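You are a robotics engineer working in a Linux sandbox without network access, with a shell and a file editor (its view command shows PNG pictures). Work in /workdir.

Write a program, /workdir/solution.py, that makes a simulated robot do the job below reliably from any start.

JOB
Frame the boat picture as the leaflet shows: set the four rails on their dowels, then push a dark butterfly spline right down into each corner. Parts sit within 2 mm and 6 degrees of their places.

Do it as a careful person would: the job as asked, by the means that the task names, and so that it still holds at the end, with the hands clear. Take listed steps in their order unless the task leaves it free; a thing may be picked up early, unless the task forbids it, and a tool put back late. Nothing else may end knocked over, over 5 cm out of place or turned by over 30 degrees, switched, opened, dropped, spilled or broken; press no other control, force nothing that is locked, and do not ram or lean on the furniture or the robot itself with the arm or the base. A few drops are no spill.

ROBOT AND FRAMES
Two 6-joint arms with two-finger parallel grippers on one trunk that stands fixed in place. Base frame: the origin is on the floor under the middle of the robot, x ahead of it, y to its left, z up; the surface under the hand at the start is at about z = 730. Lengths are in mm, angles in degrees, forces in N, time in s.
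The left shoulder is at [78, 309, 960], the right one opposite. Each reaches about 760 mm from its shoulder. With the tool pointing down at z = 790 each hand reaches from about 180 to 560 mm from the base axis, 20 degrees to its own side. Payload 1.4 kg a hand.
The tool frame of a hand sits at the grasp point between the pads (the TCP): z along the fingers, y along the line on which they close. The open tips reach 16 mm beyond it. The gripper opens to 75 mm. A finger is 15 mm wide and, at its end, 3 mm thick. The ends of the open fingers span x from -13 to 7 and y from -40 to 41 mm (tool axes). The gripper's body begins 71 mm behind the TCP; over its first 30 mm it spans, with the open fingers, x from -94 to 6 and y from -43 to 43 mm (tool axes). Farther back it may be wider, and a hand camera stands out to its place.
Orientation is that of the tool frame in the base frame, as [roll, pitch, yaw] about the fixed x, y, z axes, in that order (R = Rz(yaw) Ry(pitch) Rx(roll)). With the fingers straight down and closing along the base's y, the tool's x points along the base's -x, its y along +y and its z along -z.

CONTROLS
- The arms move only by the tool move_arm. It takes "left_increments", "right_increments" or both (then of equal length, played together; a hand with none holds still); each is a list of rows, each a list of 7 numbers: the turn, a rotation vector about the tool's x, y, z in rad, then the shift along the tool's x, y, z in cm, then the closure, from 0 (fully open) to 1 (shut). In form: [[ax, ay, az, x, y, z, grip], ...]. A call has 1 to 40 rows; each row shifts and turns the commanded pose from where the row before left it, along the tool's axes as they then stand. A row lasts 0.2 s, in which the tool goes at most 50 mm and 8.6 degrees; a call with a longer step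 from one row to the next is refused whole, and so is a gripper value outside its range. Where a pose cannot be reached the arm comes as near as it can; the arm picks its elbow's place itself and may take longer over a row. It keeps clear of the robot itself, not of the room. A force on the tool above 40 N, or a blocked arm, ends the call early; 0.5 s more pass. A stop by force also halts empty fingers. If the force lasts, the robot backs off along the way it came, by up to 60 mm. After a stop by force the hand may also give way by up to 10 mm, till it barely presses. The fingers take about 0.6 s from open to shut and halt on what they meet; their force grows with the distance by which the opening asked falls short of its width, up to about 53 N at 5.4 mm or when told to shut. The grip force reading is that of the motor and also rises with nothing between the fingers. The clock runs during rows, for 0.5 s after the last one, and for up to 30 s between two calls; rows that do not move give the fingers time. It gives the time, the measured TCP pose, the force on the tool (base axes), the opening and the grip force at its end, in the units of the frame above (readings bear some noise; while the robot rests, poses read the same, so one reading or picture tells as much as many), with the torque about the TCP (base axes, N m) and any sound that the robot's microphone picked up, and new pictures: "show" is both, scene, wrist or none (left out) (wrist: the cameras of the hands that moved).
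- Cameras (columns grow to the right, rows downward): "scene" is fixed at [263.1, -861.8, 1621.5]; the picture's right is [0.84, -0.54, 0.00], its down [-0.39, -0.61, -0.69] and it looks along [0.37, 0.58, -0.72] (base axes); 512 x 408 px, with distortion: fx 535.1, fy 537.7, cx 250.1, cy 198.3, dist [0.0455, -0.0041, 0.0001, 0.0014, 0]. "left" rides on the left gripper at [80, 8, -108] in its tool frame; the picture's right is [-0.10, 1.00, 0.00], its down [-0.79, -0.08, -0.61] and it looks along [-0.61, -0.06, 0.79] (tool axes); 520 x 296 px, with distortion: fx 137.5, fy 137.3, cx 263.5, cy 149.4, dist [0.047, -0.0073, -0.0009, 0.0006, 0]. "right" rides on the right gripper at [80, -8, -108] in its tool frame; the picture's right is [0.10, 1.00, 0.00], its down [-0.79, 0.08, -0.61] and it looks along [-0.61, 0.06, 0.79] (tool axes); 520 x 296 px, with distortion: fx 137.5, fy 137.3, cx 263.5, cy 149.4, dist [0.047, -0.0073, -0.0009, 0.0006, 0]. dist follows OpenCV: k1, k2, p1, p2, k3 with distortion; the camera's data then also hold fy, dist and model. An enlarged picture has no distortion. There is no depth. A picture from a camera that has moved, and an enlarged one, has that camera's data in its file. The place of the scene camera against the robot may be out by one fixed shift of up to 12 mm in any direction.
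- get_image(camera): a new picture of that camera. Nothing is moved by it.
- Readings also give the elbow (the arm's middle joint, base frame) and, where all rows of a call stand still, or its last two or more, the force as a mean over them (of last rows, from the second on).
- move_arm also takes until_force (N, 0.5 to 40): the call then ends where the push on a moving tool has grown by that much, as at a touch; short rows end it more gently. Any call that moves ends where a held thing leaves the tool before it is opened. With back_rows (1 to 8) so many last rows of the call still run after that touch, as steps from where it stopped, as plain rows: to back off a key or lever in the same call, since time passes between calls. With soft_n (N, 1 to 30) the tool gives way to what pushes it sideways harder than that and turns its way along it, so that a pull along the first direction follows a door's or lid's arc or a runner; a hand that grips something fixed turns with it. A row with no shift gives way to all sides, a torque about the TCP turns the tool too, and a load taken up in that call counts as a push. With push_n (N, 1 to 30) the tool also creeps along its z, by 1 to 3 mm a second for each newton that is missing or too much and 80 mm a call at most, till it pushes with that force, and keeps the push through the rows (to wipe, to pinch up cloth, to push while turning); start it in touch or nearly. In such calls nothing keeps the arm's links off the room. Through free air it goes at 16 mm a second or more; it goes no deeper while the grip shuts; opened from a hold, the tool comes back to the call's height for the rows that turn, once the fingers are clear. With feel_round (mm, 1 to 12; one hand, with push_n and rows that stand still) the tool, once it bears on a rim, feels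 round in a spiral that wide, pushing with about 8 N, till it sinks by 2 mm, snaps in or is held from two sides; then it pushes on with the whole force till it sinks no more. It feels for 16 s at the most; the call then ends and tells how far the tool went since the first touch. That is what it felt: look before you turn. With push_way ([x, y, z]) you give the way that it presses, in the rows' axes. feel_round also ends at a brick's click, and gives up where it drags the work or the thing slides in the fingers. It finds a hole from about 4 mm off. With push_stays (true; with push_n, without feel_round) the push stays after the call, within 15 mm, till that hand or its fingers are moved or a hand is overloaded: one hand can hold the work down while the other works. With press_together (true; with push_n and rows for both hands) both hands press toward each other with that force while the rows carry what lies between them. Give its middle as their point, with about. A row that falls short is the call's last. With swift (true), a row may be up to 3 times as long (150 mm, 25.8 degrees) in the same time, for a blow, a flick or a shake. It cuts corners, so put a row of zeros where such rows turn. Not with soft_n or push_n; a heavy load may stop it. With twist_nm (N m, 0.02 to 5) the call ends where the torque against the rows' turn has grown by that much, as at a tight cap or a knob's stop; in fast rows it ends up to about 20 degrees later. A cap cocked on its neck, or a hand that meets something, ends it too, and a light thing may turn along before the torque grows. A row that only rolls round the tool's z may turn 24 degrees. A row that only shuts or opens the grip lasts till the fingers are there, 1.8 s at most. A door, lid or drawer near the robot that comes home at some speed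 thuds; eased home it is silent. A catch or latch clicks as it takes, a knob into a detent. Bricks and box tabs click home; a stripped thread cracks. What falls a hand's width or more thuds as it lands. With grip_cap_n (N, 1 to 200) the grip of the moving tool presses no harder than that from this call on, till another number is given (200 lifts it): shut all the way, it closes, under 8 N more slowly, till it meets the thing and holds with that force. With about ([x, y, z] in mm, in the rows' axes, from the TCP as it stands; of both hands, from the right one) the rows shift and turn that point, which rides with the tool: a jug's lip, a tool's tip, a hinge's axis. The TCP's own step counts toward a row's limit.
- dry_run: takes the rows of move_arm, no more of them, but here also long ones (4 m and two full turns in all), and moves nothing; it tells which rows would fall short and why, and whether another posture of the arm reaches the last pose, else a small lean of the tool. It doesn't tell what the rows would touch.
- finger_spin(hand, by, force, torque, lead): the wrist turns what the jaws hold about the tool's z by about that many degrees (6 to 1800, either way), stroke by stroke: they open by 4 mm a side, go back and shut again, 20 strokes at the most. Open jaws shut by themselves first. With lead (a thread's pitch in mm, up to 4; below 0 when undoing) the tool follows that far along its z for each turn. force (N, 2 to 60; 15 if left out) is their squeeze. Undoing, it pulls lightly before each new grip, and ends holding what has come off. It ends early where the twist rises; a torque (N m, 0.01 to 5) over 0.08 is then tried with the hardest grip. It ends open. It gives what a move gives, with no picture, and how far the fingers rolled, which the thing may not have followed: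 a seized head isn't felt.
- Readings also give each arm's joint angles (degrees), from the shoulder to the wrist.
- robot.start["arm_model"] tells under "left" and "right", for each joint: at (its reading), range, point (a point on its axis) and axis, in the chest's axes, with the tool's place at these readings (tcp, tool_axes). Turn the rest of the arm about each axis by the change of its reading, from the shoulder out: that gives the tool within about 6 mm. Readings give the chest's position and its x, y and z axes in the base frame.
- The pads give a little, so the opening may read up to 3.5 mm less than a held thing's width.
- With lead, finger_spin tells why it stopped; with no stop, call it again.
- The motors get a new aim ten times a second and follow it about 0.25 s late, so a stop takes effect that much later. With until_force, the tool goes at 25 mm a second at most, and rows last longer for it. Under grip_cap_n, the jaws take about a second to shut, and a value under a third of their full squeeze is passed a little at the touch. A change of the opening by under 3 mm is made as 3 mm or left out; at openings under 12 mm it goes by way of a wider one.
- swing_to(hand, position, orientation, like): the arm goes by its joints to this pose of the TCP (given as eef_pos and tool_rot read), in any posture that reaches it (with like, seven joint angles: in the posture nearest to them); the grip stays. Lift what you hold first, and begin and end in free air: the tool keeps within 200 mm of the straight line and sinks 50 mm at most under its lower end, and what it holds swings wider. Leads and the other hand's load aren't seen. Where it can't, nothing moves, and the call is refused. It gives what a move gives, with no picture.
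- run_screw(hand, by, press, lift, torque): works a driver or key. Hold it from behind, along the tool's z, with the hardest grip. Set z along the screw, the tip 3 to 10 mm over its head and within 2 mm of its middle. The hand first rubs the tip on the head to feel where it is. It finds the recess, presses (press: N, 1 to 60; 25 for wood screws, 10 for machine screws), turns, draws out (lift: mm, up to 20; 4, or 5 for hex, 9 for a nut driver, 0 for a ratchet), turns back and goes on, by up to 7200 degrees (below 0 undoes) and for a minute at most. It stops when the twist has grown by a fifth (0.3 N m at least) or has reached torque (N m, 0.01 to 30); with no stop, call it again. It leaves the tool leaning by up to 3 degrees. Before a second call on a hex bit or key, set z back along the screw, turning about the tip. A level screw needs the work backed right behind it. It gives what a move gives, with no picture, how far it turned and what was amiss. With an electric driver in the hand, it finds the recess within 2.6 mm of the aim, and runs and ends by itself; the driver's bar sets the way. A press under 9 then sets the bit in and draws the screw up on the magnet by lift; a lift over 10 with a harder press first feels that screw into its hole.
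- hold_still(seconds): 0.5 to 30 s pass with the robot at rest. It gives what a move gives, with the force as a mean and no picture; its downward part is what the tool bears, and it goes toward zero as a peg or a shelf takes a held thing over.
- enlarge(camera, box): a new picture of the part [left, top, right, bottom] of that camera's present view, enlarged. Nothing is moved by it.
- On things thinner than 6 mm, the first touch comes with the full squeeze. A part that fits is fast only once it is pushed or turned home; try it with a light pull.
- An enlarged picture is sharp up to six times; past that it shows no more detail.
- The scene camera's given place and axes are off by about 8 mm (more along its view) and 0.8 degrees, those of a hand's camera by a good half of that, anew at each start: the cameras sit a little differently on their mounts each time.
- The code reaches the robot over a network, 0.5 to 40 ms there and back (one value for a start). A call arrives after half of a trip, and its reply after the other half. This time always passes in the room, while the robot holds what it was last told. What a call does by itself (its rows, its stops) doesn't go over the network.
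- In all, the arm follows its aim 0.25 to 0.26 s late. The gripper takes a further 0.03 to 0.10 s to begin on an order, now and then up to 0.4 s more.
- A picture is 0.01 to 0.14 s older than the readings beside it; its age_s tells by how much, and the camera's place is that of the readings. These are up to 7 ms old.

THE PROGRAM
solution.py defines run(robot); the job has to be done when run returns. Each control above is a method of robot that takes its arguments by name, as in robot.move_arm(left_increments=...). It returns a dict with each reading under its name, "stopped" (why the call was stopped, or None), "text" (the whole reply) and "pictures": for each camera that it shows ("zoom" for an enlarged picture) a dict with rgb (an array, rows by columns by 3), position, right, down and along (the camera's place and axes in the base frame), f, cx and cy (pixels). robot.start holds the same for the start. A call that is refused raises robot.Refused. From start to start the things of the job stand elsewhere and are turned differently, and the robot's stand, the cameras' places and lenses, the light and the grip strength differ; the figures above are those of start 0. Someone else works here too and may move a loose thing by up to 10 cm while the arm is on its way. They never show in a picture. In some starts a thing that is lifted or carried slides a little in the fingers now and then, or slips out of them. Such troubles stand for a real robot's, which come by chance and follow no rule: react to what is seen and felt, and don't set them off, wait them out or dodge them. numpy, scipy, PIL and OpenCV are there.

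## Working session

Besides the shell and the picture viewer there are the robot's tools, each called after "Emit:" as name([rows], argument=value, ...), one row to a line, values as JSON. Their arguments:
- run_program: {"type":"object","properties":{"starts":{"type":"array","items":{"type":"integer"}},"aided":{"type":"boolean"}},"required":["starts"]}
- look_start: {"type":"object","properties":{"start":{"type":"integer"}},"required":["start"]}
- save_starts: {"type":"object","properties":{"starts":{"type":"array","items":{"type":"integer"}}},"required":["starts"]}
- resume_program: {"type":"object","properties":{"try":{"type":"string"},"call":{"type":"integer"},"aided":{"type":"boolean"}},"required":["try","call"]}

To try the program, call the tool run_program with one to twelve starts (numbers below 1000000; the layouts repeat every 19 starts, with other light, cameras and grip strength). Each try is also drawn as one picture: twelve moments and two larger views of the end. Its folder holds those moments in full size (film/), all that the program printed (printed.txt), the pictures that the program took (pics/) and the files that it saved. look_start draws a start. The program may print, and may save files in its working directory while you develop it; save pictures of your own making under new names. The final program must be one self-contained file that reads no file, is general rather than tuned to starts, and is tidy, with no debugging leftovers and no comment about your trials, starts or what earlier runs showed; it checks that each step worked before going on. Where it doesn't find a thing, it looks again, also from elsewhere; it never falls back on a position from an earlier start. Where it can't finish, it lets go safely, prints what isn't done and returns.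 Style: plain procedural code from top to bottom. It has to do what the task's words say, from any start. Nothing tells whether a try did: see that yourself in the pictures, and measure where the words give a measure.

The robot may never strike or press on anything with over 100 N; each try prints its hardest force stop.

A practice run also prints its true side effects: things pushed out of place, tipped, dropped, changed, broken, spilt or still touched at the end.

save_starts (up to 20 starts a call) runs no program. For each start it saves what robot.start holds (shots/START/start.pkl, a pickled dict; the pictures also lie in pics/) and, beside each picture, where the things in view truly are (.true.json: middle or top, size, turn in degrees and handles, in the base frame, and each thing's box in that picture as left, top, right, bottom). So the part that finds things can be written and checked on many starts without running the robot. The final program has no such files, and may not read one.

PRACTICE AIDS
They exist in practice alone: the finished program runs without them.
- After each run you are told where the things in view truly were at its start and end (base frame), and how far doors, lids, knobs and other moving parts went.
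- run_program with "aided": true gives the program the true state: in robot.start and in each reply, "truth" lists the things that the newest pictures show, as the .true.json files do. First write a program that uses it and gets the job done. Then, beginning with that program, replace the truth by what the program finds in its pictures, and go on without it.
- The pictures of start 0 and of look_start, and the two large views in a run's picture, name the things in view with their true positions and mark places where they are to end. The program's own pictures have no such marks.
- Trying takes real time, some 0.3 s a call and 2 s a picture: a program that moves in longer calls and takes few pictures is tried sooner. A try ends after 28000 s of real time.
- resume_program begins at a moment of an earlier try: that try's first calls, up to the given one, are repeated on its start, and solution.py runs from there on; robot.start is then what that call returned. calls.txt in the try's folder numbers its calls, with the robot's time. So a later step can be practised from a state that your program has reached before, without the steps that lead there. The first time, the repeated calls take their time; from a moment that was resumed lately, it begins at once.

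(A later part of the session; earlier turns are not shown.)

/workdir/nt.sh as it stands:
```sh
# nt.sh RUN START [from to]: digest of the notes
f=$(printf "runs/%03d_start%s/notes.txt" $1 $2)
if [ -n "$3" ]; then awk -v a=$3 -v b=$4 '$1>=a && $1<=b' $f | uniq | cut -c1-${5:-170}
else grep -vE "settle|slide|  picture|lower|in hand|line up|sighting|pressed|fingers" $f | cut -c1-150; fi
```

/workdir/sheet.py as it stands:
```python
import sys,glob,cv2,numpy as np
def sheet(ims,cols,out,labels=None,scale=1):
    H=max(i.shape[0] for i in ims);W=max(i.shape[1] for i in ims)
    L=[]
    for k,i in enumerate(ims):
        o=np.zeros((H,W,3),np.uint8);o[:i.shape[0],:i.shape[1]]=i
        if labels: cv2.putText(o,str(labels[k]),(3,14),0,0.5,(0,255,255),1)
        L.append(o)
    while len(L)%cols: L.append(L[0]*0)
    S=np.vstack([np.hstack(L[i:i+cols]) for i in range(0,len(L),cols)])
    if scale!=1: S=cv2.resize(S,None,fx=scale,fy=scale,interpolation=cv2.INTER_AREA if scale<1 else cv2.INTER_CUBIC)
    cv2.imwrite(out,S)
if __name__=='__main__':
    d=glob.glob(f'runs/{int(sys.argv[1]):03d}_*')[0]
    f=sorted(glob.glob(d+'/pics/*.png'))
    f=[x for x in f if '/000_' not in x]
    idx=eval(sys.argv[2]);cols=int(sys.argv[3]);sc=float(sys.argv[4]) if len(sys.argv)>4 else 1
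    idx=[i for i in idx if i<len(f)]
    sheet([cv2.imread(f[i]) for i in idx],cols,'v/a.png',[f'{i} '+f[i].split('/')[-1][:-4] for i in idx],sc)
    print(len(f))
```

```bash
cd /workdir && cat src/c_cam.py src/e_look.py
```

```text
# ---------------------------------------------------------------- pictures and edge fitting

ANY, DARK, YELLOW = 0, 1, 2      # kinds of edge: any contrast, dark inside, yellow inside

# Corners of a finger in the tool frame, with y counted outward from its pad.
FINGER_OUTLINE = np.array([(-49.1, 1.8, -35), (-10.4, -0.3, 11.8), (3.6, 0.1, 16), (4.5, 2.9, 16),
                           (5.1, 7.6, -12.6), (5.5, 23.9, -52)])
FINGER_HULL = np.vstack([FINGER_OUTLINE, [(5.5, 0, -64), (5.5, 27, -64), (-70, 0, -64), (-10.4, 3, 11.8)]])
PALM_HULL = np.array([(x, y, z) for x in (7, -94) for y in (-52, 52) for z in (-57, -75)], float)


def camera_pose(picture):
    return pose(np.array([picture["right"], picture["down"], picture["along"]]).T, picture["position"])


def finger(points, sign, width):
    return (points + (0, width / 2, 0)) * (1, sign, 1)


def pixels(view, points):
    """Pixels of points that are given in the camera's frame."""
    return points[:, :2] / np.maximum(points[:, 2:], 1) * view.f + view.centre


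def project(view, points):
    return pixels(view, apply(inv(view.T), points))


def cast(view, pixel, z):
    """Where the ray through a pixel meets the level z."""
    ray = view.T[:3, :3] @ np.r_[(pixel - view.centre) / view.f, 1]
    return view.T[:3, 3] + ray * (z - view.T[2, 3]) / min(ray[2], -1e-3)


def fill_hull(mask, points, value=1):
    corners = cv2.convexHull(np.round(np.clip(points, -5000, 5000) * 8).astype(np.int32))
    cv2.fillConvexPoly(mask, corners, value, shift=3)


def snap(hand, points):
    """An enlarged picture from a hand's camera that holds the given points."""
    raw = W.robot.start["pictures"][hand]
    height, width = raw["rgb"].shape[:2]
    seen = apply(inv(tool_pose(hand) @ W.mount[hand]), points)
    slant = seen[:, :2] / np.maximum(seen[:, 2:], 10)
    slant *= 1 + 0.04 * np.minimum((slant ** 2).sum(1, keepdims=True), 2)
    spots = np.clip(slant * raw["f"] + (raw["cx"], raw["cy"]), 0, (width, height))
    size = np.array([width, height]) * np.clip((np.ptp(spots, axis=0) / (width, height)).max(), 1 / 6, 0.8)
    corner = np.clip((spots.min(0) + spots.max(0) - size) / 2, 0, (width, height) - size)
    box = [int(round(v)) for v in (*corner, *(corner + size))]
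    picture = call("enlarge", camera=hand, box=box)["pictures"]["zoom"]
    view = SimpleNamespace(hand=hand, rgb=picture["rgb"], f=picture["f"], width=opening(hand),
                           centre=np.array([picture["cx"], picture["cy"]]) - 0.5,
                           light=(picture["rgb"].astype(np.float32) / 255) ** 2.2,
                           read=read_pose(hand), joints=read_joints(hand), tool=tool_pose(hand))
    view.T = view.tool @ W.mount[hand]
    view.covered = np.zeros(view.rgb.shape[:2], np.uint8)
    for hull in (finger(FINGER_HULL, 1, view.width), finger(FINGER_HULL, -1, view.width), PALM_HULL):
        fill_hull(view.covered, pixels(view, apply(inv(W.mount[hand]), hull)))
    view.covered = cv2.dilate(view.covered, np.ones((7, 7), np.uint8))
    return view


def line(a, b, spacing, kind=ANY, trim=1.0):
    """Edge samples from a to b: rows of point, direction and kind."""
    a, b = np.array(a, float), np.array(b, float)
    length = np.linalg.norm(b - a)
    count = max(1, round((length - 2 * trim) / spacing))
    along = trim + (np.arange(count) + 0.5) / count * (length - 2 * trim)
    way = (b - a) / length
    return np.c_[a + along[:, None] * way, np.tile(way, (count, 1)), np.full(count, kind)]


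def ring(polygon, z, spacing, kind=ANY, trim=1.0):
    return np.vstack([line((*a, z), (*b, z), spacing, kind, trim)
                      for a, b in zip(polygon, np.roll(polygon, -1, 0))])


def arc(centre, radius, z, angles, kind):
    c, s, zero = np.cos(angles), np.sin(angles), 0 * angles
    return np.c_[centre[0] + radius * c, centre[1] + radius * s, zero + z, -s, c, zero, zero + kind]


def rectangle(a, b, centre=(0, 0)):
    return np.array([(-a, -b), (a, -b), (a, b), (-a, b)], float) + centre


def prism_corners(polygon, low, high):
    return np.array([(*corner, z) for z in (low, high) for corner in polygon])


def hidden(points, eye, polygon, low, high):
    """Which points an upright prism hides from the eye."""
    def cross(a, b):
        return a[..., 0] * b[..., 1] - a[..., 1] * b[..., 0]

    ray = eye - points
    rise = np.where(abs(ray[:, 2]) < 1e-6, 1e-6, ray[:, 2])
    ta, tb = (low + 0.05 - points[:, 2]) / rise, (high - 0.05 - points[:, 2]) / rise
    t0 = np.maximum(np.minimum(ta, tb), 0.6 / np.linalg.norm(ray, axis=1))
    t1 = np.minimum(np.maximum(ta, tb), 1)
    u = polygon[None] - (points[:, :2] + t0[:, None] * ray[:, :2])[:, None]
    v = np.roll(u, -1, 1)
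    e = ((t1 - t0)[:, None] * ray[:, :2])[:, None]
    crosses = (cross(e, u) * cross(e, v) < 0) & (cross(u, v) * cross(u - e, v - e) < 0)
    spans = ((u[..., 1] > 0) != (v[..., 1] > 0)) & (cross(u, v) * (v[..., 1] - u[..., 1]) > 0)
    return (t1 > t0) & (crosses.any(1) | (spans.sum(1) % 2 == 1))


def in_sight(samples, eye, blockers):
    """The samples that none of the blockers, each a pose and a prism, hides from the eye."""
    for place, prism in blockers:
        samples = samples[~hidden(apply(inv(place), samples[:, :3]), apply(inv(place), eye), *prism)]
    return samples


def find_edges(view, in_camera, samples, reach):
    """Search across each sample for its edge. Gives the samples in sight and, for each,
    the edge's pixel, the edge's normal and a weight that is zero where none was found."""
    height, width = view.covered.shape
    seen = apply(in_camera, samples[:, :3])
    at = pixels(view, seen)
    whole = np.clip(at, 0, (width - 1, height - 1)).astype(int)
    keep = (seen[:, 2] > 20) & (at > 3).all(1) & (at < (width - 4, height - 4)).all(1)
    keep &= view.covered[whole[:, 1], whole[:, 0]] == 0
    samples, at = samples[keep], at[keep]
    if not len(samples):
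        return samples, at, at, np.zeros(0)
    way = pixels(view, apply(in_camera, samples[:, :3] + 0.1 * samples[:, 3:6])) - at
    way /= np.linalg.norm(way, axis=1, keepdims=True) + 1e-9
    normal = np.c_[-way[:, 1], way[:, 0]]
    across = np.arange(-int(reach) - 3, int(reach) + 3.1, 0.5)
    profile = 0
    for k in (-1, 0, 1):
        grid = ((at + k * way)[:, None] + across[None, :, None] * normal[:, None]).astype(np.float32)
        profile += cv2.remap(view.light, grid, None, cv2.INTER_LINEAR, borderMode=cv2.BORDER_REPLICATE) / 3

    def slope(values):
        d = 2 * gaussian_filter1d(values, 1.4, axis=1, order=1, mode="nearest")
        kind = samples[:, 6:7]
        return np.where(kind == DARK, d.mean(2),
                        np.where(kind == YELLOW, d[..., 2], np.sqrt((d * d).mean(2))))

    sharp, strength = slope(profile), slope(np.sqrt(profile ** (1 / 2.2) * 255 + 4))
    peak = np.zeros(sharp.shape, bool)
    peak[:, 1:-1] = (sharp[:, 1:-1] >= sharp[:, :-2]) & (sharp[:, 1:-1] > sharp[:, 2:])
    merit = np.sqrt(np.maximum(strength, 0)) * np.exp(-(across / reach) ** 2)
    merit *= peak & (abs(across) <= reach) & (strength > 0.08)
    i, j = np.arange(len(samples)), np.clip(merit.argmax(1), 1, len(across) - 2)
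    a, b, c = sharp[i, j - 1], sharp[i, j], sharp[i, j + 1]
    shift = across[j] + 0.25 * (a - c) / np.minimum(a - 2 * b + c, -1e-6)
    weight = np.where(merit.max(1) > 0, np.minimum(strength[i, j] / 0.5, 1), 0)
    return samples, at + normal * shift[:, None], normal, weight


def fit(views, edges, T, reach, spread=(20, 20, 20, 10, 10, 10), blockers=()):
    """Move the pose T until a shape's edges lie on those in the views.

    edges(view, eye, coarse) gives the shape's edges that show from an eye in its own frame;
    reach is how far off T may be, in mm; spread says how far the pose may stray from T
    along and about its own axes; blockers are prisms in front, with their poses.
    """
    expected = T
    prior = np.diag(1 / np.r_[spread[:3], np.radians(spread[3:])] ** 2)
    scales = [view.f / np.linalg.norm(view.T[:3, 3] - T[:3, 3]) for view in views]
    reaches = [reach]
    while reaches[-1] * max(scales) > 2:
        reaches.append(reaches[-1] * 0.7)
    for reach in [reach] + reaches + [0]:
        matches = []
        for view, scale in zip(views, scales):
            eye = apply(inv(T), view.T[:3, 3])
            samples = in_sight(edges(view, eye, reach > 2.5), eye,
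                               [(inv(T) @ place, prism) for place, prism in blockers])
            search = max(2.0, reach * scale)
            matches.append((view, search, *find_edges(view, inv(view.T) @ T, samples, search)))
        for step in range(4):
            normal_matrix, pull = prior.copy(), -prior @ to_vector(inv(expected) @ T)
            hits = total = 0
            for view, search, samples, found, normal, weight in matches:
                in_camera = inv(view.T) @ T
                seen = apply(in_camera, samples[:, :3])
                miss = ((found - pixels(view, seen)) * normal).sum(1)
                gradient = np.c_[normal, -(normal * seen[:, :2]).sum(1) / seen[:, 2]] * view.f / seen[:, 2:]
                gradient = gradient @ in_camera[:3, :3]
                J = np.c_[gradient, np.cross(samples[:, :3], gradient)]
                scatter = max(0.5, search * 0.5 * 0.7 ** step)
                trust = weight / (1 + (miss / scatter) ** 2) ** 2 / max(1, scatter) ** 2
                normal_matrix += J.T @ (J * trust[:, None])
                pull += J.T @ (miss * trust)
                hits += ((abs(miss) < 1) & (weight > 0)).sum()
                total += len(miss)
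            T = T @ from_vector(np.linalg.solve(normal_matrix, pull))
    return SimpleNamespace(T=T, score=hits / max(total, 20), hits=hits, certainty=normal_matrix)


def top_down(view, image, z, corner, shape, cell):
    """An image of the view laid onto the level z: rows go along y, columns along x."""
    lens = np.array([[view.f, 0, view.centre[0]], [0, view.f, view.centre[1]], [0, 0, 1]])
    plane = np.array([[cell, 0, corner[0]], [0, cell, corner[1]], [0, 0, z], [0, 0, 1]])
    in_camera = inv(view.T)[:3] @ plane
    laid = cv2.warpPerspective(image, lens @ in_camera, shape[::-1],
                               flags=cv2.INTER_LINEAR | cv2.WARP_INVERSE_MAP)
    rows, columns = np.ogrid[:shape[0], :shape[1]]
    laid[in_camera[2, 0] * columns + in_camera[2, 1] * rows + in_camera[2, 2] < 20] = 0
    return laid


# ---------------------------------------------------------------- looking and calibrating

TABLE = 730.0            # the arms are calibrated against the table's top, which is given this height
STAND_FRONT = 175        # the hands stay ahead of the robot's own stand
FAR_LIMIT = 610          # and, when only looking, short of what stands at the back of the table
TRAVEL_HEIGHT = TABLE + 80
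MAP_CORNER, MAP_CELL, MAP_SHAPE = np.array([120.0, -760]), 2.0, (760, 390)


def other(hand):
    return HANDS[hand == HANDS[0]]


def nearer_hand(point):
    return "left" if point[1] > 0 else "right"


def rest_pose(hand):
    return pose(pointing_down(180 + 25 * SIDE[hand]), (300, 470 * SIDE[hand], TABLE + 200))


def level_way(hand, first, last):
    """Poses between two others, clear of the stand, through which a rail swings round without dipping an end."""
    swing = (motor_angles(hand, last) - motor_angles(hand, first)) @ (1, 0, 0, 0, 0, -1)
    swing += (bearing(last[:, 1]) - bearing(first[:, 1]) - swing + 180) % 360 - 180
    lean = to_vector(pose(first[:3, :3].T @ rz(-swing) @ last[:3, :3]))
    count = int(max(abs(swing), apart(first, last)[1]) / 25) + 1
    way = [pose(rz(s * swing) @ (first @ from_vector(s * lean))[:3, :3], ((1 - s) * first + s * last)[:3, 3])
           for s in np.arange(1, count) / count]
    return [shifted(T, (max(-clearance(T, W.held.width, [STAND]), 0), 0, 0)) for T in way]


def glide(hand, goal, speed):
    """Go to a pose by way of a height that clears everything on the table."""
    start, goals = aimed_pose(hand), []
    if np.linalg.norm((goal - start)[:2, 3]) > 12 or apart(start, goal)[1] > 8:
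        first, last = (raised(T, max(TRAVEL_HEIGHT - T[2, 3], 0)) for T in (start, goal))
        goals = [first, *(level_way(hand, first, last) if W.held and W.held.kind in RAILS else []), last]
    return move(hand, *goals, goal, speed=speed, rest=2)


def stow(hand):
    if apart(aimed_pose(hand), rest_pose(hand))[0] > 30:
        glide(hand, rest_pose(hand), 40)


def travel(hand, goal):
    stow(other(hand))
    return glide(hand, goal, 25 if W.held else 35)


def viewpoints(hand, point, distance, slant=0, heading=None):
    """Reachable tool poses that show a point above the fingertips, first those whose line of sight has
    the slant and, if one is given, the heading, which counts from straight away from the arm."""
    outward = bearing(point - arm_base(hand))
    found = []
    for turn, pitch, roll in itertools.product(range(-90, 91, 30), range(-30, 41, 10), range(-30, 31, 10)):
        R = pointing_down(outward + 180 + turn, pitch, roll)
        ray = R @ unit((-0.33, 0, 1))
        T = pose(R, point - distance * ray - R @ W.mount[hand][:3, 3])
        if (T[2, 3] > TABLE + 70 and STAND_FRONT + 80 < T[0, 3] < FAR_LIMIT
                and T[1, 3] * SIDE[hand] > -170 and slack(hand, T) > 2 and clearance(T, FULL_OPENING, [STAND]) > 0):
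            astray = 0 if heading is None else abs(bearing(rz(-outward - heading) @ ray))
            found.append((abs(tilt(ray) - slant) + 0.4 * astray
                          + 0.08 * abs(turn) + 0.25 * abs(roll) + 0.1 * abs(pitch), T))
    return [T for _, T in sorted(found, key=lambda entry: entry[0])]


def look_at(hand, point, distance, choice=0, slant=0, heading=None):
    """Bring the camera over a point, from farther off if need be. A later choice gives another angle."""
    for further in (0, 40, 90, 160, 250):
        options = viewpoints(hand, point, distance + further, slant, heading)
        if options:
            goal = options[11 * choice % min(len(options), 50)]
            return travel(hand, goal) or travel(hand, goal)
    return False


def square(point, radius):
    return np.array(point, float) + prism_corners(rectangle(radius, radius), 0, 0)


def tints(view):
    """How much redder than green, and greener than blue, each pixel is; shadows change neither."""
    rgb = cv2.GaussianBlur(view.rgb.astype(np.float32), (0, 0), 0.8) + 4
    return np.log(rgb[..., :2] / rgb[..., 1:]), rgb[..., 0]


def colours(view, leeway=0):
    """Masks of the colours that matter, judged against the table's wood. Yellow is graded, as glare pales it.
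    With leeway, brown also takes in a spline's sides where they mirror a green board."""
    tint, red = tints(view)
    warm, rich = np.moveaxis(tint - W.wood[view.hand], 2, 0)
    rust, free = warm - 0.6 * rich, view.covered == 0
    return SimpleNamespace(yellow=(free & (warm < 0.2) & (red > 70)) * np.clip((rich - 0.15) / 0.4, 0, 1),
                           green=free & (warm < -0.13) & (rust < -0.06) & (rich > -0.32) & (red < 200),
                           brown=free & (rust > 0.075 - leeway) & (warm > 0.02 - 1.5 * leeway),
                           wood=free & (red > 70) & (rich > -0.11) & (rich < 0.5)
                           & (((warm > -0.08) & (rust < 0.075)) | (red > 240)))


def on_map(view, mask, z):
    return top_down(view, mask.astype(np.float32), z, MAP_CORNER, MAP_SHAPE, MAP_CELL)


def share_on(layer, points):
    """The share of the points at which a layer of the map is set."""
    columns, rows = ((points[:, :2] - MAP_CORNER) / MAP_CELL).astype(int).T
    return (abs(layer[rows.clip(0, MAP_SHAPE[0] - 1), columns.clip(0, MAP_SHAPE[1] - 1)]) > 0.5).mean()


def best_match(layer, stencil, radius, yaws, z):
    """The best match of a turned stencil to a layer of the map, and its pose."""
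    around = np.dstack(np.meshgrid(*[np.arange(-radius, radius + 1, MAP_CELL)] * 2))
    best = (-1, None)
    for yaw in yaws:
        kernel = stencil(abs(around @ rz(yaw)[:2, :2])).astype(np.float32)
        _, match, _, at = cv2.minMaxLoc(cv2.filter2D(layer, -1, kernel, borderType=cv2.BORDER_CONSTANT))
        if match > best[0]:
            best = (match, pose(rz(yaw), (*(MAP_CORNER + np.array(at) * MAP_CELL), z)))
    return best


def spot_picture(view):
    """The picture's rough pose, from the ring of yellow mat round the keys."""
    def stencil(local):
        return (2.0 * (local < np.add(MAT, 1)).all(2) - (local < np.add(BASE, -8)).all(2)
                - 1.5 * (local < np.add(KEY_BLOCK, -4)).all(2))

    z = TABLE + BASE_HEIGHT
    match, T = best_match(on_map(view, colours(view).yellow, z + MAT_TOP), stencil, 130, range(0, 180, 4), z)
    if match < 250:
        return None
    return T @ pose(rz(180)) if W.picture is not None and T[:3, 0] @ W.picture[:3, 0] < 0 else T


def fit_picture(views, T, reach, lean=0.3):
    """The picture's fit from a pose, behind the part in the hand; None if it is poor."""
    held = [(W.held.kind, views[0].tool @ W.held.in_hand)] if W.held else []
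    result = fit(views, picture_edges, T, reach, (30, 30, 30, lean, lean, 15), blocking(held))
    note("    picture", result.score, result.hits, to_vector(inv(T) @ result.T) * DEG)  #dev
    return result if result.score > 0.7 and result.hits > 70 else None


def first_good(results, enough=0.85):
    """The first fit that is good enough, or else the best one."""
    best = None
    for result in filter(None, results):
        if best is None or result.score > best.score:
            best = result
        if best.score > enough:
            break
    return best


def locate_picture(view, lean, anywhere):
    """The picture's fit in a view: near its last place or else, if asked for, wherever its mat shows."""
    best = W.picture is not None and fit_picture([view], W.picture, 10, lean)
    if anywhere and not (best and best.score > 0.85):
        guess = spot_picture(view)
        best = first_good([best, guess is not None and fit_picture([view], guess, 12, lean)])
    return best if best and best.score > 0.76 and best.hits > 190 else None


def follow_picture(view, anywhere=True):
    """Update the picture's pose from a view. False if it doesn't show there."""
    result = locate_picture(view, 0.3, anywhere)
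    if result is not None:
        W.picture = pose(rz(bearing(result.T[:, 0])), result.T[:3, 3])
    return result is not None


def see_picture(hand):
    """Measure the picture from where the hand is. False if it has been moved."""
    corners = apply(W.picture, prism_corners(rectangle(*np.add(BASE, 8)), 0, KEY_TOP))
    return follow_picture(snap(hand, corners), anywhere=False)


def calibrate_camera(hand):
    """Find how the camera sits on the hand from where it sees the fingers."""
    for attempt in range(3):
        travel(hand, pose(pointing_down(180, -25),
                          (300 + 20 * attempt, (330 - 70 * attempt) * SIDE[hand], TABLE + 110)))
        views = []
        for width in (20, 48, FULL_OPENING):
            set_opening(hand, width)
            for depth in (-45, 0):
                corners = [(x, sign * (width / 2 + 12), z) for x, z in ((9, 22), (0, depth - 10)) for sign in (1, -1)]
                views.append(snap(hand, apply(tool_pose(hand), corners)))
        tint, red = (np.concatenate(layers) for layers in zip(*map(tints, views)))
        W.wood[hand] = np.median(tint[(red > 110) & (red < 245) & (tint.sum(2) > 0.2)], 0)
        for view in views:
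            view.T, view.covered = W.mount[hand], 0 * view.covered
        result = fit(views, finger_edges, pose(), 12, (6, 6, 6, 0.6, 0.6, 0.6))
        note("fingers", hand, result.score)  #dev
        if result.score > 0.6:
            W.mount[hand] = inv(result.T) @ W.mount[hand]
            return True
    return False


def solve_errors():
    """Fit both arms' errors to the sightings of the picture, which stood still at each of its places.
    Gives how badly the sightings agree."""
    places = sorted({sighting.place for sighting in W.sightings})
    last = [[s.T for s in W.sightings if s.place == place][-1] for place in places]
    x = np.r_[np.zeros(22), np.ravel([(*T[:2, 3], bearing(T[:, 0])) for T in last])]
    prior = np.r_[np.tile(1 / np.array([0.6, 0.8, 0.8, 2.5, 2.5, 3, 6, 6, 3, 0.5, 0.5]) ** 2, 2),
                  np.full(3 * len(places), 1e-9)]

    def miss(own, s):
        camera = corrected(s.view.hand, s.view.read, s.view.joints, own[:11]) @ W.mount[s.view.hand]
        picture = pose(rz(own[13]), (own[11], own[12], TABLE + BASE_HEIGHT))
        return to_vector(inv(s.T) @ s.view.T @ inv(camera) @ picture)

    for tolerance in (1e6, 1e4, 300, 40, 40):
        normal_matrix, pull, misfit = np.diag(prior), -prior * x, prior @ x ** 2
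        for s in W.sightings:
            own = np.r_[11 * HANDS.index(s.view.hand) + np.arange(11), 22 + 3 * places.index(s.place) + np.arange(3)]
            e = miss(x[own], s)
            J = np.array([miss(x[own] + 1e-3 * step, s) - e for step in np.eye(14)]).T / 1e-3
            play_in_joints = J[:, :6] * (0.2, 0.1, 0.1, 0.1, 0.15, 0.15)
            weight = np.linalg.inv(np.linalg.inv(s.certainty) + play_in_joints @ play_in_joints.T
                                   + np.diag([0.4] * 3 + [0.0015] * 3) ** 2)
            misfit += e @ weight @ e
            weight /= 1 + e @ weight @ e / tolerance
            normal_matrix[np.ix_(own, own)] += J.T @ weight @ J
            pull[own] -= J.T @ weight @ e
        x = x + np.linalg.solve(normal_matrix, pull)
    set_errors("left", x[:11])
    set_errors("right", x[11:22])
    W.picture = pose(rz(x[-1]), (x[-3], x[-2], TABLE + BASE_HEIGHT))
    return misfit


def sight_picture(view):
    """Find the picture in a view and improve the calibration by it. A sighting that disagrees
    with the earlier ones means that the picture has been moved."""
    result = locate_picture(view, 8, True)
    if result is None:
        return False
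    W.sightings.append(SimpleNamespace(view=view, T=result.T, certainty=result.certainty, place=W.place))
    misfit = solve_errors()
    note("  sighting", view.hand, misfit - W.misfit, W.picture[:2, 3], bearing(W.picture[:, 0]))  #dev
    if misfit > W.misfit + 45:
        W.sightings[-1].place = W.place = W.place + 1
        misfit = solve_errors()
    W.misfit = misfit
    return True


def find_picture(hand, take=follow_picture):
    """Look for the picture where it was, then all over the middle of the table, then again from other angles."""
    points = [] if W.picture is None else [(W.picture[:3, 3], 260, 150), (W.picture[:3, 3], 360, 260)]
    points += [(np.array([x, y * SIDE[hand], TABLE]), 380, 260)
               for x, y in ((580, 40), (430, 0), (700, 0), (560, 220), (560, -120))]
    return any(look_at(hand, point, distance, choice) and take(snap(hand, square(point, radius)))
               for choice in (0, 2) for point, distance, radius in points)


def calibrate_arm(hand, count):
    """Look at the picture with the wrist in postures as different as it can take."""
    options = [T for distance in (230, 280, 350) for T in viewpoints(hand, W.picture[:3, 3], distance)[:70]]
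    if not options:
        return
    postures = np.array([joints_for(hand, T) for T in options]) * (1, 1, 1, 1, 1, 0.7)
    chosen = [0]
    while len(chosen) < count:
        chosen.append(np.linalg.norm(postures[:, None] - postures[chosen], axis=2).min(1).argmax())
    for index in sorted(chosen, key=lambda index: postures[index, 5]):
        travel(hand, options[index])
        if not sight_picture(snap(hand, square(W.picture[:3, 3], 150))):
            sight_picture(snap(hand, square(W.picture[:3, 3], 260)))
```

```bash
cd /workdir && cat pp.py && ls runs/035_start325 && sed -n 85,185p runs/035_start325/calls.txt | cut -c1-220
```

```text
"""pp.py RUN START first last cols scale: the saved pictures whose numbers lie in a range"""
import sys,glob,cv2
from sheet import sheet
no,st,a,b,cols=map(int,sys.argv[1:6]);sc=float(sys.argv[6])
F=[f for f in sorted(glob.glob(f'runs/{no:03d}_start{st}/pics/*_zoom.png')) if a<=int(f.split('/')[-1].split('_')[0])<=b]
sheet([cv2.imread(f) for f in F],cols,'v/a.png',[f.split('/')[-1].split('_')[0] for f in F],sc)
calls.txt
film
film.png
pics
printed.txt
solution.py
85 137.1 s enlarge
86 142.7 s move_arm
87 142.8 s enlarge
88 145.1 s move_arm
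89 145.1 s enlarge
90 148.8 s move_arm
91 148.8 s enlarge
92 151.0 s move_arm
93 151.0 s enlarge
94 155.4 s move_arm
95 159.5 s move_arm
96 159.6 s enlarge
97 164.2 s move_arm
98 164.2 s enlarge
99 166.4 s move_arm
100 169.5 s move_arm
101 174.2 s move_arm
102 174.3 s enlarge
103 176.1 s move_arm
104 177.0 s move_arm
105 178.3 s move_arm
106 179.2 s move_arm
107 180.6 s move_arm
108 181.7 s move_arm
109 182.8 s move_arm
110 184.0 s move_arm
111 184.9 s move_arm
112 186.0 s move_arm
113 187.4 s move_arm
114 189.3 s move_arm
115 193.0 s move_arm
116 193.1 s enlarge
117 195.7 s move_arm
118 195.8 s enlarge
119 197.7 s move_arm
120 201.4 s move_arm
121 201.4 s enlarge
122 205.0 s move_arm
123 205.0 s enlarge
124 207.5 s move_arm
125 207.5 s enlarge
126 209.4 s move_arm
127 214.3 s move_arm
128 219.3 s move_arm
129 219.3 s enlarge
130 221.5 s move_arm
131 221.5 s enlarge
132 225.8 s move_arm
133 225.8 s enlarge
134 227.2 s move_arm
135 231.0 s move_arm
136 231.0 s enlarge
137 233.2 s move_arm
138 233.2 s enlarge
139 237.7 s move_arm
140 237.7 s enlarge
141 239.2 s move_arm
142 242.9 s move_arm
143 243.0 s enlarge
144 245.2 s move_arm
145 245.2 s enlarge
146 249.0 s move_arm
147 249.0 s enlarge
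148 250.5 s move_arm
149 254.2 s move_arm
150 254.2 s enlarge
151 256.4 s move_arm
152 256.5 s enlarge
153 260.2 s move_arm
154 260.3 s enlarge
155 261.8 s move_arm
156 265.5 s move_arm
157 265.5 s enlarge
158 267.7 s move_arm
159 267.7 s enlarge
160 271.5 s move_arm
161 271.5 s enlarge
162 273.0 s move_arm
163 276.7 s move_arm
164 276.8 s enlarge
165 278.9 s move_arm
166 279.0 s enlarge
167 282.8 s move_arm
168 282.8 s enlarge
169 284.2 s move_arm
170 288.0 s move_arm
171 288.0 s enlarge
172 290.2 s move_arm
173 290.2 s enlarge
174 294.5 s move_arm
175 294.5 s enlarge
176 296.0 s move_arm
177 299.7 s move_arm
178 299.7 s enlarge
179 301.9 s move_arm
180 301.9 s enlarge
181 305.7 s move_arm
182 305.8 s enlarge
183 307.2 s move_arm
184 311.0 s move_arm
185 311.0 s enlarge
```

```bash
cd /workdir && cat dev_tail.py && cat state.py && cat stage2.py && cat src/d_shapes.py
```

```text
# ---- development wrapper
import pickle, traceback, time as _time
np.set_printoptions(precision=1, suppress=True, linewidth=200, legacy='1.25')
DEG = np.array([1, 1, 1, 57.3, 57.3, 57.3])
NOTES = []
def _r(a):
    if isinstance(a, (float, np.floating)): return round(float(a), 2)
    if isinstance(a, (list, tuple)): return [_r(b) for b in a]
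    if isinstance(a, np.ndarray): return _r(a.round(1).tolist())
    return a
def note(*a):
    NOTES.append(f"{len(getattr(W.robot, 'log', [])) - 1 if not hasattr(W.robot, 'i') else W.robot.i} " + " ".join(str(_r(b)) for b in a))
    if ECHO: print(NOTES[-1])
ECHO = False
_run = run
class _Spy:
    def __init__(s, r):
        s.r = r; s.start = r.start; s.Refused = r.Refused; s.log = [('start', {}, r.start)]
    def __getattr__(s, n):
        if n == 'i': raise AttributeError
        def f(**k):
            a = getattr(s.r, n)(**k); s.log.append((n, k, a))
            if a.get('stopped'): note('STOPPED', a['stopped'])
            return a
        return f
def run(robot):
    spy = _Spy(robot); t = _time.process_time(); NOTES.clear()
    try:
        _run(spy)
    except Exception:
        print(traceback.format_exc()[-600:])
    finally:
        pickle.dump(spy.log, open('log.pkl', 'wb'))
        open('notes.txt', 'w').write("\n".join(NOTES) + "\n")
        print('calls', len(spy.log), 'cpu', round(_time.process_time() - t), 't', W.now['t'])
"""state.py RUN START call...: keep W as it is just before those calls; load with from state import get"""
import sys,pickle,importlib.util,copy
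from replay import Fake, End, rundir
def get(no,start,call):
    import solution as S
    from types import SimpleNamespace as N
    S.W.__dict__.update(pickle.load(open(f'/tmp/w_{no}_{start}_{call}.pkl','rb')));S.W.robot=N(i=call)
    if not hasattr(S.W,'straightest'): S.W.straightest={h:getattr(S,'STRAIGHTEST') for h in S.HANDS}
    S.ECHO=True
    return S
if __name__=='__main__':
    no,start,*calls=map(int,sys.argv[1:])
    sp=importlib.util.spec_from_file_location('old',f'/workdir/ver/{no:03d}.py');S=importlib.util.module_from_spec(sp);sp.loader.exec_module(S)
    r=Fake(rundir(no,start));r.log=r.log[:max(calls)+1];c0=S.call
    def call(name,**k):
        if r.i+1 in calls: pickle.dump({a:b for a,b in vars(S.W).items() if a not in('robot','sightings')},open(f'/tmp/w_{no}_{start}_{r.i+1}.pkl','wb'))
        return c0(name,**k)
    S.call=call
    try: S._run(r)
    except End as e: print(e)

# ---- practice only: first park the left splines far to the side
def _run(robot):
    global free_places
    start_up(robot); calibrate(); survey()
    usual = free_places
    board = max(W.boards, key=lambda b: b[1, 3])
    spots = [(board[0, 3] - 20, board[1, 3] + 103, TABLE + 21), (340, 600, TABLE + 12)]
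    for part, spot in zip(sorted(loose("spline"), key=lambda p: -p.T[1, 3]), spots):
        free_places = lambda hand, kind, part=None: [pose(rz(bearing(np.array(spot) - arm_base(hand)) + 90), spot)]
        note("park", spot, examine(part) and clear_away(part))
    free_places = usual
    for hand in HANDS: stow(hand)
    W.parts, W.surveys, W.surface = [], 0, 0 * W.surface
    note("STAGED")
    assemble()
    for hand in HANDS: stow(hand)
    print([len(open_slots(k)) for k in KINDS])
# ---------------------------------------------------------------- shapes

# The picture's frame lies in the middle of its base's top, with x along the long sides.
BASE, BASE_THICKNESS, BASE_HEIGHT = (110, 91), 11, 13
MAT, MAT_TOP = (82, 63.2), 2.2
KEY_PITCH, KEY_TOP, KEY_BLOCK = 19.24, 12.85, (66.5, 47.5)
DOWEL_RADIUS, DOWEL_TOP = 2.95, 14.5
DOWELS = np.array([(sx * x, sy * y) for x, y in ((52, 77), (96, 33)) for sx in (1, -1) for sy in (1, -1)], float)
BOARD_HALF, BOARD_HEIGHT = 123, 9

MAT_EDGES = ring(rectangle(*MAT), MAT_TOP, 3, YELLOW)
BASE_EDGES = np.vstack([ring(rectangle(*BASE), z, 4) for z in (0, -BASE_THICKNESS)])
KEY_EDGES = np.vstack([ring(rectangle(6.52, 6.94, (i * KEY_PITCH, j * KEY_PITCH)), KEY_TOP, 4, trim=2)
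                       for i in range(-3, 4) for j in range(-2, 3)])


def dowel_edges(centre, eye):
    facing = math.atan2(eye[1] - centre[1], eye[0] - centre[0])
    a, b = (centre + DOWEL_RADIUS * np.array([math.cos(t), math.sin(t)])
            for t in (facing + math.pi / 2, facing - math.pi / 2))
    fan, top = np.linspace(-0.8, 0.8, 5), DOWEL_TOP - 1.9
    return np.vstack([line((*a, 0), (*a, top), 2, DARK), line((*b, top), (*b, 0), 2, DARK),
                      arc(centre, DOWEL_RADIUS, 0, facing + fan, DARK)])


def picture_edges(view, eye, coarse):
    """The edges of the picture and of the tops of the rails that sit on it."""
    samples = [MAT_EDGES] if coarse else [MAT_EDGES, BASE_EDGES, KEY_EDGES, *(dowel_edges(c, eye) for c in DOWELS)]
    samples, tops = np.vstack(samples), []
    for kind, index in W.seated:
        if kind in RAILS:
            slot, top = SLOTS[kind][index], all_edges(kind)
            top = top[(top[:, 2] == 7) & ((abs(top[:, 1]) < 13.9) | (np.arange(len(top)) % 2 == 0))]
            tops.append(np.c_[apply(slot, top[:, :3]), top[:, 3:6] @ slot[:3, :3].T, top[:, 6]])
            outward = apply(inv(slot), samples[:, :3])[:, 1]
            samples[outward > -14.5, 6] = ANY
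            samples = samples[outward < 13]
    solids = [(pose(), (rectangle(*BASE), -BASE_THICKNESS, 0)), (pose(), (rectangle(64, 45), 0, KEY_TOP - 0.5))]
    solids += blocking((kind, SLOTS[kind][index]) for kind, index in W.seated)
    return in_sight(np.vstack([samples, *tops]), eye, solids)


def finger_edges(view, eye, coarse):
    samples = []
    for sign in (1, -1):
        corners = finger(FINGER_OUTLINE, sign, view.width)
        for a, b, count in zip(corners, corners[1:], (20, 6, 6, 14, 20)):
            length = np.linalg.norm(a - b)
            samples.append(line(*((a, b) if sign < 0 else (b, a)), 0.8 * length / count, DARK, 0.1 * length))
    return np.vstack(samples)


def rail_outline(length):
    """A rail from above: mitred ends with a dovetail notch each, the long outer side at +y."""
    end = np.array([(-28.44, -14), (-20.08, -5.62), (-30.05, 0.12), (-20.18, 10), (-14.45, 0.02), (-0.5, 14)])
    end += (length / 2, 0)
    return np.vstack([end, end[::-1] * (-1, 1)])


def bow_tie(length, end, waist):
    return np.array([(length, -end), (length, end), (0, waist), (-length, end), (-length, -end), (0, -waist)], float)


RAILS, KINDS = ("long", "short"), ("long", "short", "spline")
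NAMES = {"long": "long rail", "short": "short rail", "spline": "spline"}
HALF_SIZE = {"long": np.array([109.5, 14, 7]), "short": np.array([90.5, 14, 7]), "spline": np.array([11, 6.5, 12])}
HOLE_AT = {"long": 52, "short": 33}
SPLINE_BODY, SPLINE_FACE = bow_tie(11, 6.5, 3.5), bow_tie(9.8, 4.94, 2.27)
SPLINE_CORNERS = np.vstack([prism_corners(SPLINE_BODY, -10, 10), prism_corners(SPLINE_FACE, -12, 12)])
PRISMS = {"long": [(rail_outline(220), -7, 7)], "short": [(rail_outline(182), -7, 7)],
          "spline": [(SPLINE_BODY * 0.995, -10, 10), (SPLINE_FACE, -12, 12)]}

# Where the parts belong, in the picture's frame.
SLOTS = {"long": [pose(rz(a), rz(a) @ (0, 77, 7)) for a in (0, 180)],
         "short": [pose(rz(a), rz(a) @ (0, 96, 7)) for a in (90, 270)],
         "spline": [pose(rz(-45 * sx * sy), (93 * sx, 74 * sy, 12)) for sx in (1, -1) for sy in (1, -1)]}


@functools.cache
def all_edges(kind):
    if kind == "spline":
        rings = [ring(polygon, sign * z, 0.9, trim=0.7)
                 for polygon, z in ((SPLINE_BODY, 10), (SPLINE_FACE, 12)) for sign in (1, -1)]
        return np.vstack(rings + [line((*corner, -10), (*corner, 10), 0.9, trim=0.5) for corner in SPLINE_BODY])
    outline = PRISMS[kind][0][0]
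    holes = np.vstack([arc((sign * HOLE_AT[kind], 0), 3.4, 7, np.arange(20) * math.pi / 10, DARK) for sign in (1, -1)])
    return np.vstack([ring(outline, 7, 2), ring(outline, -7, 3), holes, holes * (-1, 1, -1, -1, 1, -1, 1)]
                     + [line((*corner, -7), (*corner, 7), 3) for corner in outline])


def blocking(parts):
    return [(T, prism) for kind, T in parts for prism in PRISMS[kind]]


def edges_of(kind):
    return lambda view, eye, coarse: in_sight(all_edges(kind), eye, blocking([(kind, pose())]))


EDGES = {kind: edges_of(kind) for kind in PRISMS}


def corners_of(kind, T):
    return apply(T, SPLINE_CORNERS) if kind == "spline" else box_corners(kind, T)


def box_corners(kind, T, margin=0):
    x, y, z = HALF_SIZE[kind] + margin
    return apply(T, prism_corners(rectangle(x, y), -z, z))
```

```bash
cd /workdir && sh nt.sh 36 325 470 520
```

```text
472     in hand 0.96 217 [-0.0, 0.0, -0.0, 0.1, 0.0, 0.0]
472     picture 0.94 154 [0.5, -0.3, -0.3, 0.1, -0.0, 0.1]
472    line up 1.0 25.18 [-0.8, -0.6, 25.3, -0.0, -0.3, 0.1]
475     in hand 0.99 222 [-0.0, 0.0, 0.0, -0.0, 0.0, 0.0]
475     picture 0.94 143 [-0.2, -0.2, 0.2, 0.1, 0.0, -0.1]
475    line up 1.65 20.89 [-1.6, -0.2, 21.1, 0.3, 0.3, 0.0]
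478     in hand 1.0 224 [0.0, -0.0, -0.0, -0.0, -0.0, -0.0]
478     picture 0.94 139 [0.3, -0.1, 0.1, 0.1, 0.0, 0.1]
478    line up 1.01 19.72 [-0.6, -0.7, 19.9, 0.2, 0.3, -0.1]
481     in hand 0.99 223 [-0.0, 0.0, 0.0, 0.1, 0.0, 0.0]
481     picture 0.94 140 [0.1, -0.0, 0.0, 0.1, -0.0, 0.0]
481    line up 1.11 18.9 [0.1, -1.0, 19.0, -0.1, 0.1, -0.2]
484     in hand 1.0 224 [0.0, -0.0, -0.0, -0.0, -0.0, 0.0]
484     picture 0.94 135 [-0.2, 0.0, 0.0, 0.1, -0.0, -0.1]
484    line up 1.13 17.47 [0.2, -1.0, 17.6, -0.3, -0.2, -0.1]
487     in hand 0.98 221 [0.0, -0.0, -0.0, 0.0, -0.0, 0.0]
487     picture 0.94 134 [0.5, -0.2, 0.0, 0.1, -0.0, 0.1]
487    line up 0.78 16.21 [-0.4, -0.5, 16.3, -0.2, -0.1, -0.2]
488    lower [0.2, -0.5, 12.7, -0.1, -0.1, -0.1] [2.1, 0.6, -2.9] [-3.6, -1.1, 12.8]
489    lower [-1.6, -0.2, 6.8, -0.0, 0.3, -0.1] [3.8, 0.6, -1.7] [-2.4, 0.8, 9.5]
490    lower [-2.9, 0.6, 3.5, 0.3, 0.7, -0.1] [5.1, 0.0, -5.8] [-6.7, 2.3, 29.1]
491    lower [-3.3, 1.3, 1.6, 0.5, 1.0, -0.2] [5.5, -0.6, -8.0] [-7.4, 3.0, 34.5]
492 STOPPED stopped in row 1 (left hand): the force on the tool passed its limit at 40 N (the readings are from after the stop); the commanded pose is now the measured on
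492 HALTED []
496     picture 0.96 890 [-0.9, 0.7, 0.5, 0.0, -0.1, -0.0]
498     picture 0.95 346 [-0.0, -0.1, 0.1, -0.0, -0.2, -0.0]
498 inspect short 1 0.99 269 [0.13, -0.17, -0.06] [0.1, 0.0, -0.1, 0.1, -0.1, 0.0] 42.42
502   refit short [1.0, 244, [549.8, -199.0, 744.4], [1.2, 2.2, -0.0, 0.3, 0.1, 0.2]]
502 pick right short [549.8, -199.0, 744.4] 0.0 44.0 [2.4, 0.0, -12.7, -0.0, 0.3, -0.0]
506   refit short [0.98, 249, [549.5, -200.1, 744.0], [-1.1, 0.3, -0.4, 0.2, -0.0, -0.2]]
506       settle [-0.7, 4.0, 27.8] 1.64 [0.3, 1.1, 25.4] [-0.5, 0.6, 1.8]
507       settle [0.5, 2.1, 2.3] 0.33 [0.8, -0.3, -0.7] [0.5, -0.5, 1.8]
508       settle [-2.9, 1.7, -3.7] 0.46 [0.5, -1.4, -2.1] [7.1, 1.9, -1.7]
509       settle [1.0, 0.7, -0.9] 0.37 [2.0, -2.5, -0.0] [-3.8, 0.2, -0.9]
509       settle [1.0, 0.7, 16.1] 0.37 [2.0, -2.5, 17.0] [-3.8, 0.2, -0.9]
510       settle [1.7, 0.7, 6.3] 0.43 [1.6, -2.3, 2.7] [0.1, 1.0, 2.1]
511       settle [0.6, -0.1, 0.3] 0.23 [0.7, -2.5, -1.8] [-5.4, -0.4, 2.0]
512   shut 26.9 28.0 [2.1, 0.1, 0.2] [5.8, 1.6, 4.8]
515     in hand 0.99 178 [-0.4, 0.1, -0.1, 0.7, -0.1, -0.2]
515 put in short 0
516 STOPPED stopped in row 10 (right hand): the held thing left the tool; the commanded pose is now the measured one
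516 HALTED []
518 LOST [467.6, -119.4, 808.0]
520     rail? short 0.97 256 [458.9, -161.1, 746.1] 4.1
```

```bash
cd /workdir && ls runs/035_start325/pics | sed -n 1,400p | tr '\n' ' ' | cut -c1-3000; python pp.py 35 325 88 180 4 0.8
```

```text
000_left.json 000_left.png 000_right.json 000_right.png 000_scene.json 000_scene.png 005_zoom.json 005_zoom.png 006_zoom.json 006_zoom.png 008_zoom.json 008_zoom.png 009_zoom.json 009_zoom.png 011_zoom.json 011_zoom.png 012_zoom.json 012_zoom.png 017_zoom.json 017_zoom.png 018_zoom.json 018_zoom.png 021_zoom.json 021_zoom.png 022_zoom.json 022_zoom.png 024_zoom.json 024_zoom.png 025_zoom.json 025_zoom.png 029_zoom.json 029_zoom.png 032_zoom.json 032_zoom.png 034_zoom.json 034_zoom.png 037_zoom.json 037_zoom.png 039_zoom.json 039_zoom.png 042_zoom.json 042_zoom.png 044_zoom.json 044_zoom.png 047_zoom.json 047_zoom.png 049_zoom.json 049_zoom.png 053_zoom.json 053_zoom.png 056_zoom.json 056_zoom.png 058_zoom.json 058_zoom.png 061_zoom.json 061_zoom.png 063_zoom.json 063_zoom.png 065_zoom.json 065_zoom.png 068_zoom.json 068_zoom.png 070_zoom.json 070_zoom.png 073_zoom.json 073_zoom.png 075_zoom.json 075_zoom.png 078_zoom.json 078_zoom.png 080_zoom.json 080_zoom.png 082_zoom.json 082_zoom.png 085_zoom.json 085_zoom.png 087_zoom.json 087_zoom.png 090_zoom.json 090_zoom.png 094_zoom.json 094_zoom.png 096_zoom.json 096_zoom.png 099_zoom.json 099_zoom.png 1003_zoom.json 1003_zoom.png 1004_zoom.json 1004_zoom.png 1015_zoom.json 1015_zoom.png 1016_zoom.json 1016_zoom.png 1019_zoom.json 1019_zoom.png 101_zoom.json 101_zoom.png 1020_zoom.json 1020_zoom.png 1028_zoom.json 1028_zoom.png 1029_zoom.json 1029_zoom.png 103_zoom.json 103_zoom.png 1040_zoom.json 1040_zoom.png 1041_zoom.json 1041_zoom.png 1044_zoom.json 1044_zoom.png 1045_zoom.json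 1045_zoom.png 1053_zoom.json 1053_zoom.png 1054_zoom.json 1054_zoom.png 1064_zoom.json 1064_zoom.png 1065_zoom.json 1065_zoom.png 1068_zoom.json 1068_zoom.png 1069_zoom.json 1069_zoom.png 106_zoom.json 106_zoom.png 1077_zoom.json 1077_zoom.png 1078_zoom.json 1078_zoom.png 1089_zoom.json 1089_zoom.png 108_zoom.json 108_zoom.png 1090_zoom.json 1090_zoom.png 1093_zoom.json 1093_zoom.png 1094_zoom.json 1094_zoom.png 1102_zoom.json 1102_zoom.png 1103_zoom.json 1103_zoom.png 110_zoom.json 110_zoom.png 1114_zoom.json 1114_zoom.png 1115_zoom.json 1115_zoom.png 1118_zoom.json 1118_zoom.png 1119_zoom.json 1119_zoom.png 1126_zoom.json 1126_zoom.png 1127_zoom.json 1127_zoom.png 1137_zoom.json 1137_zoom.png 1138_zoom.json 1138_zoom.png 113_zoom.json 113_zoom.png 1141_zoom.json 1141_zoom.png 1142_zoom.json 1142_zoom.png 1152_zoom.json 1152_zoom.png 1153_zoom.json 1153_zoom.png 1164_zoom.json 1164_zoom.png 1165_zoom.json 1165_zoom.png 1168_zoom.json 1168_zoom.png 1169_zoom.json 1169_zoom.png 1177_zoom.json 1177_zoom.png 1178_zoom.json 1178_zoom.png 117_zoom.json 117_zoom.png 1188_zoom.json 1188_zoom.png 1189_zoom.json 1189_zoom.png 1192_zoom.json 1192_zoom.png 1193_zoom.json 1193_zoom.png 119_zoom.json 119_zoom.png 1201_zoom.json 1201_zoom.png 1202_zoom.json 1202_zoom.png 1214_zoom.json 1214_zoom.png 1215_zoom.json 1215_zoom.png 1218_zoom.json 1218_zoom.png 1219_zoom.json 1219_zoom.png 1229_zoom.json 1229_zoom.png 1230_zoom.json 1230_zoom
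```

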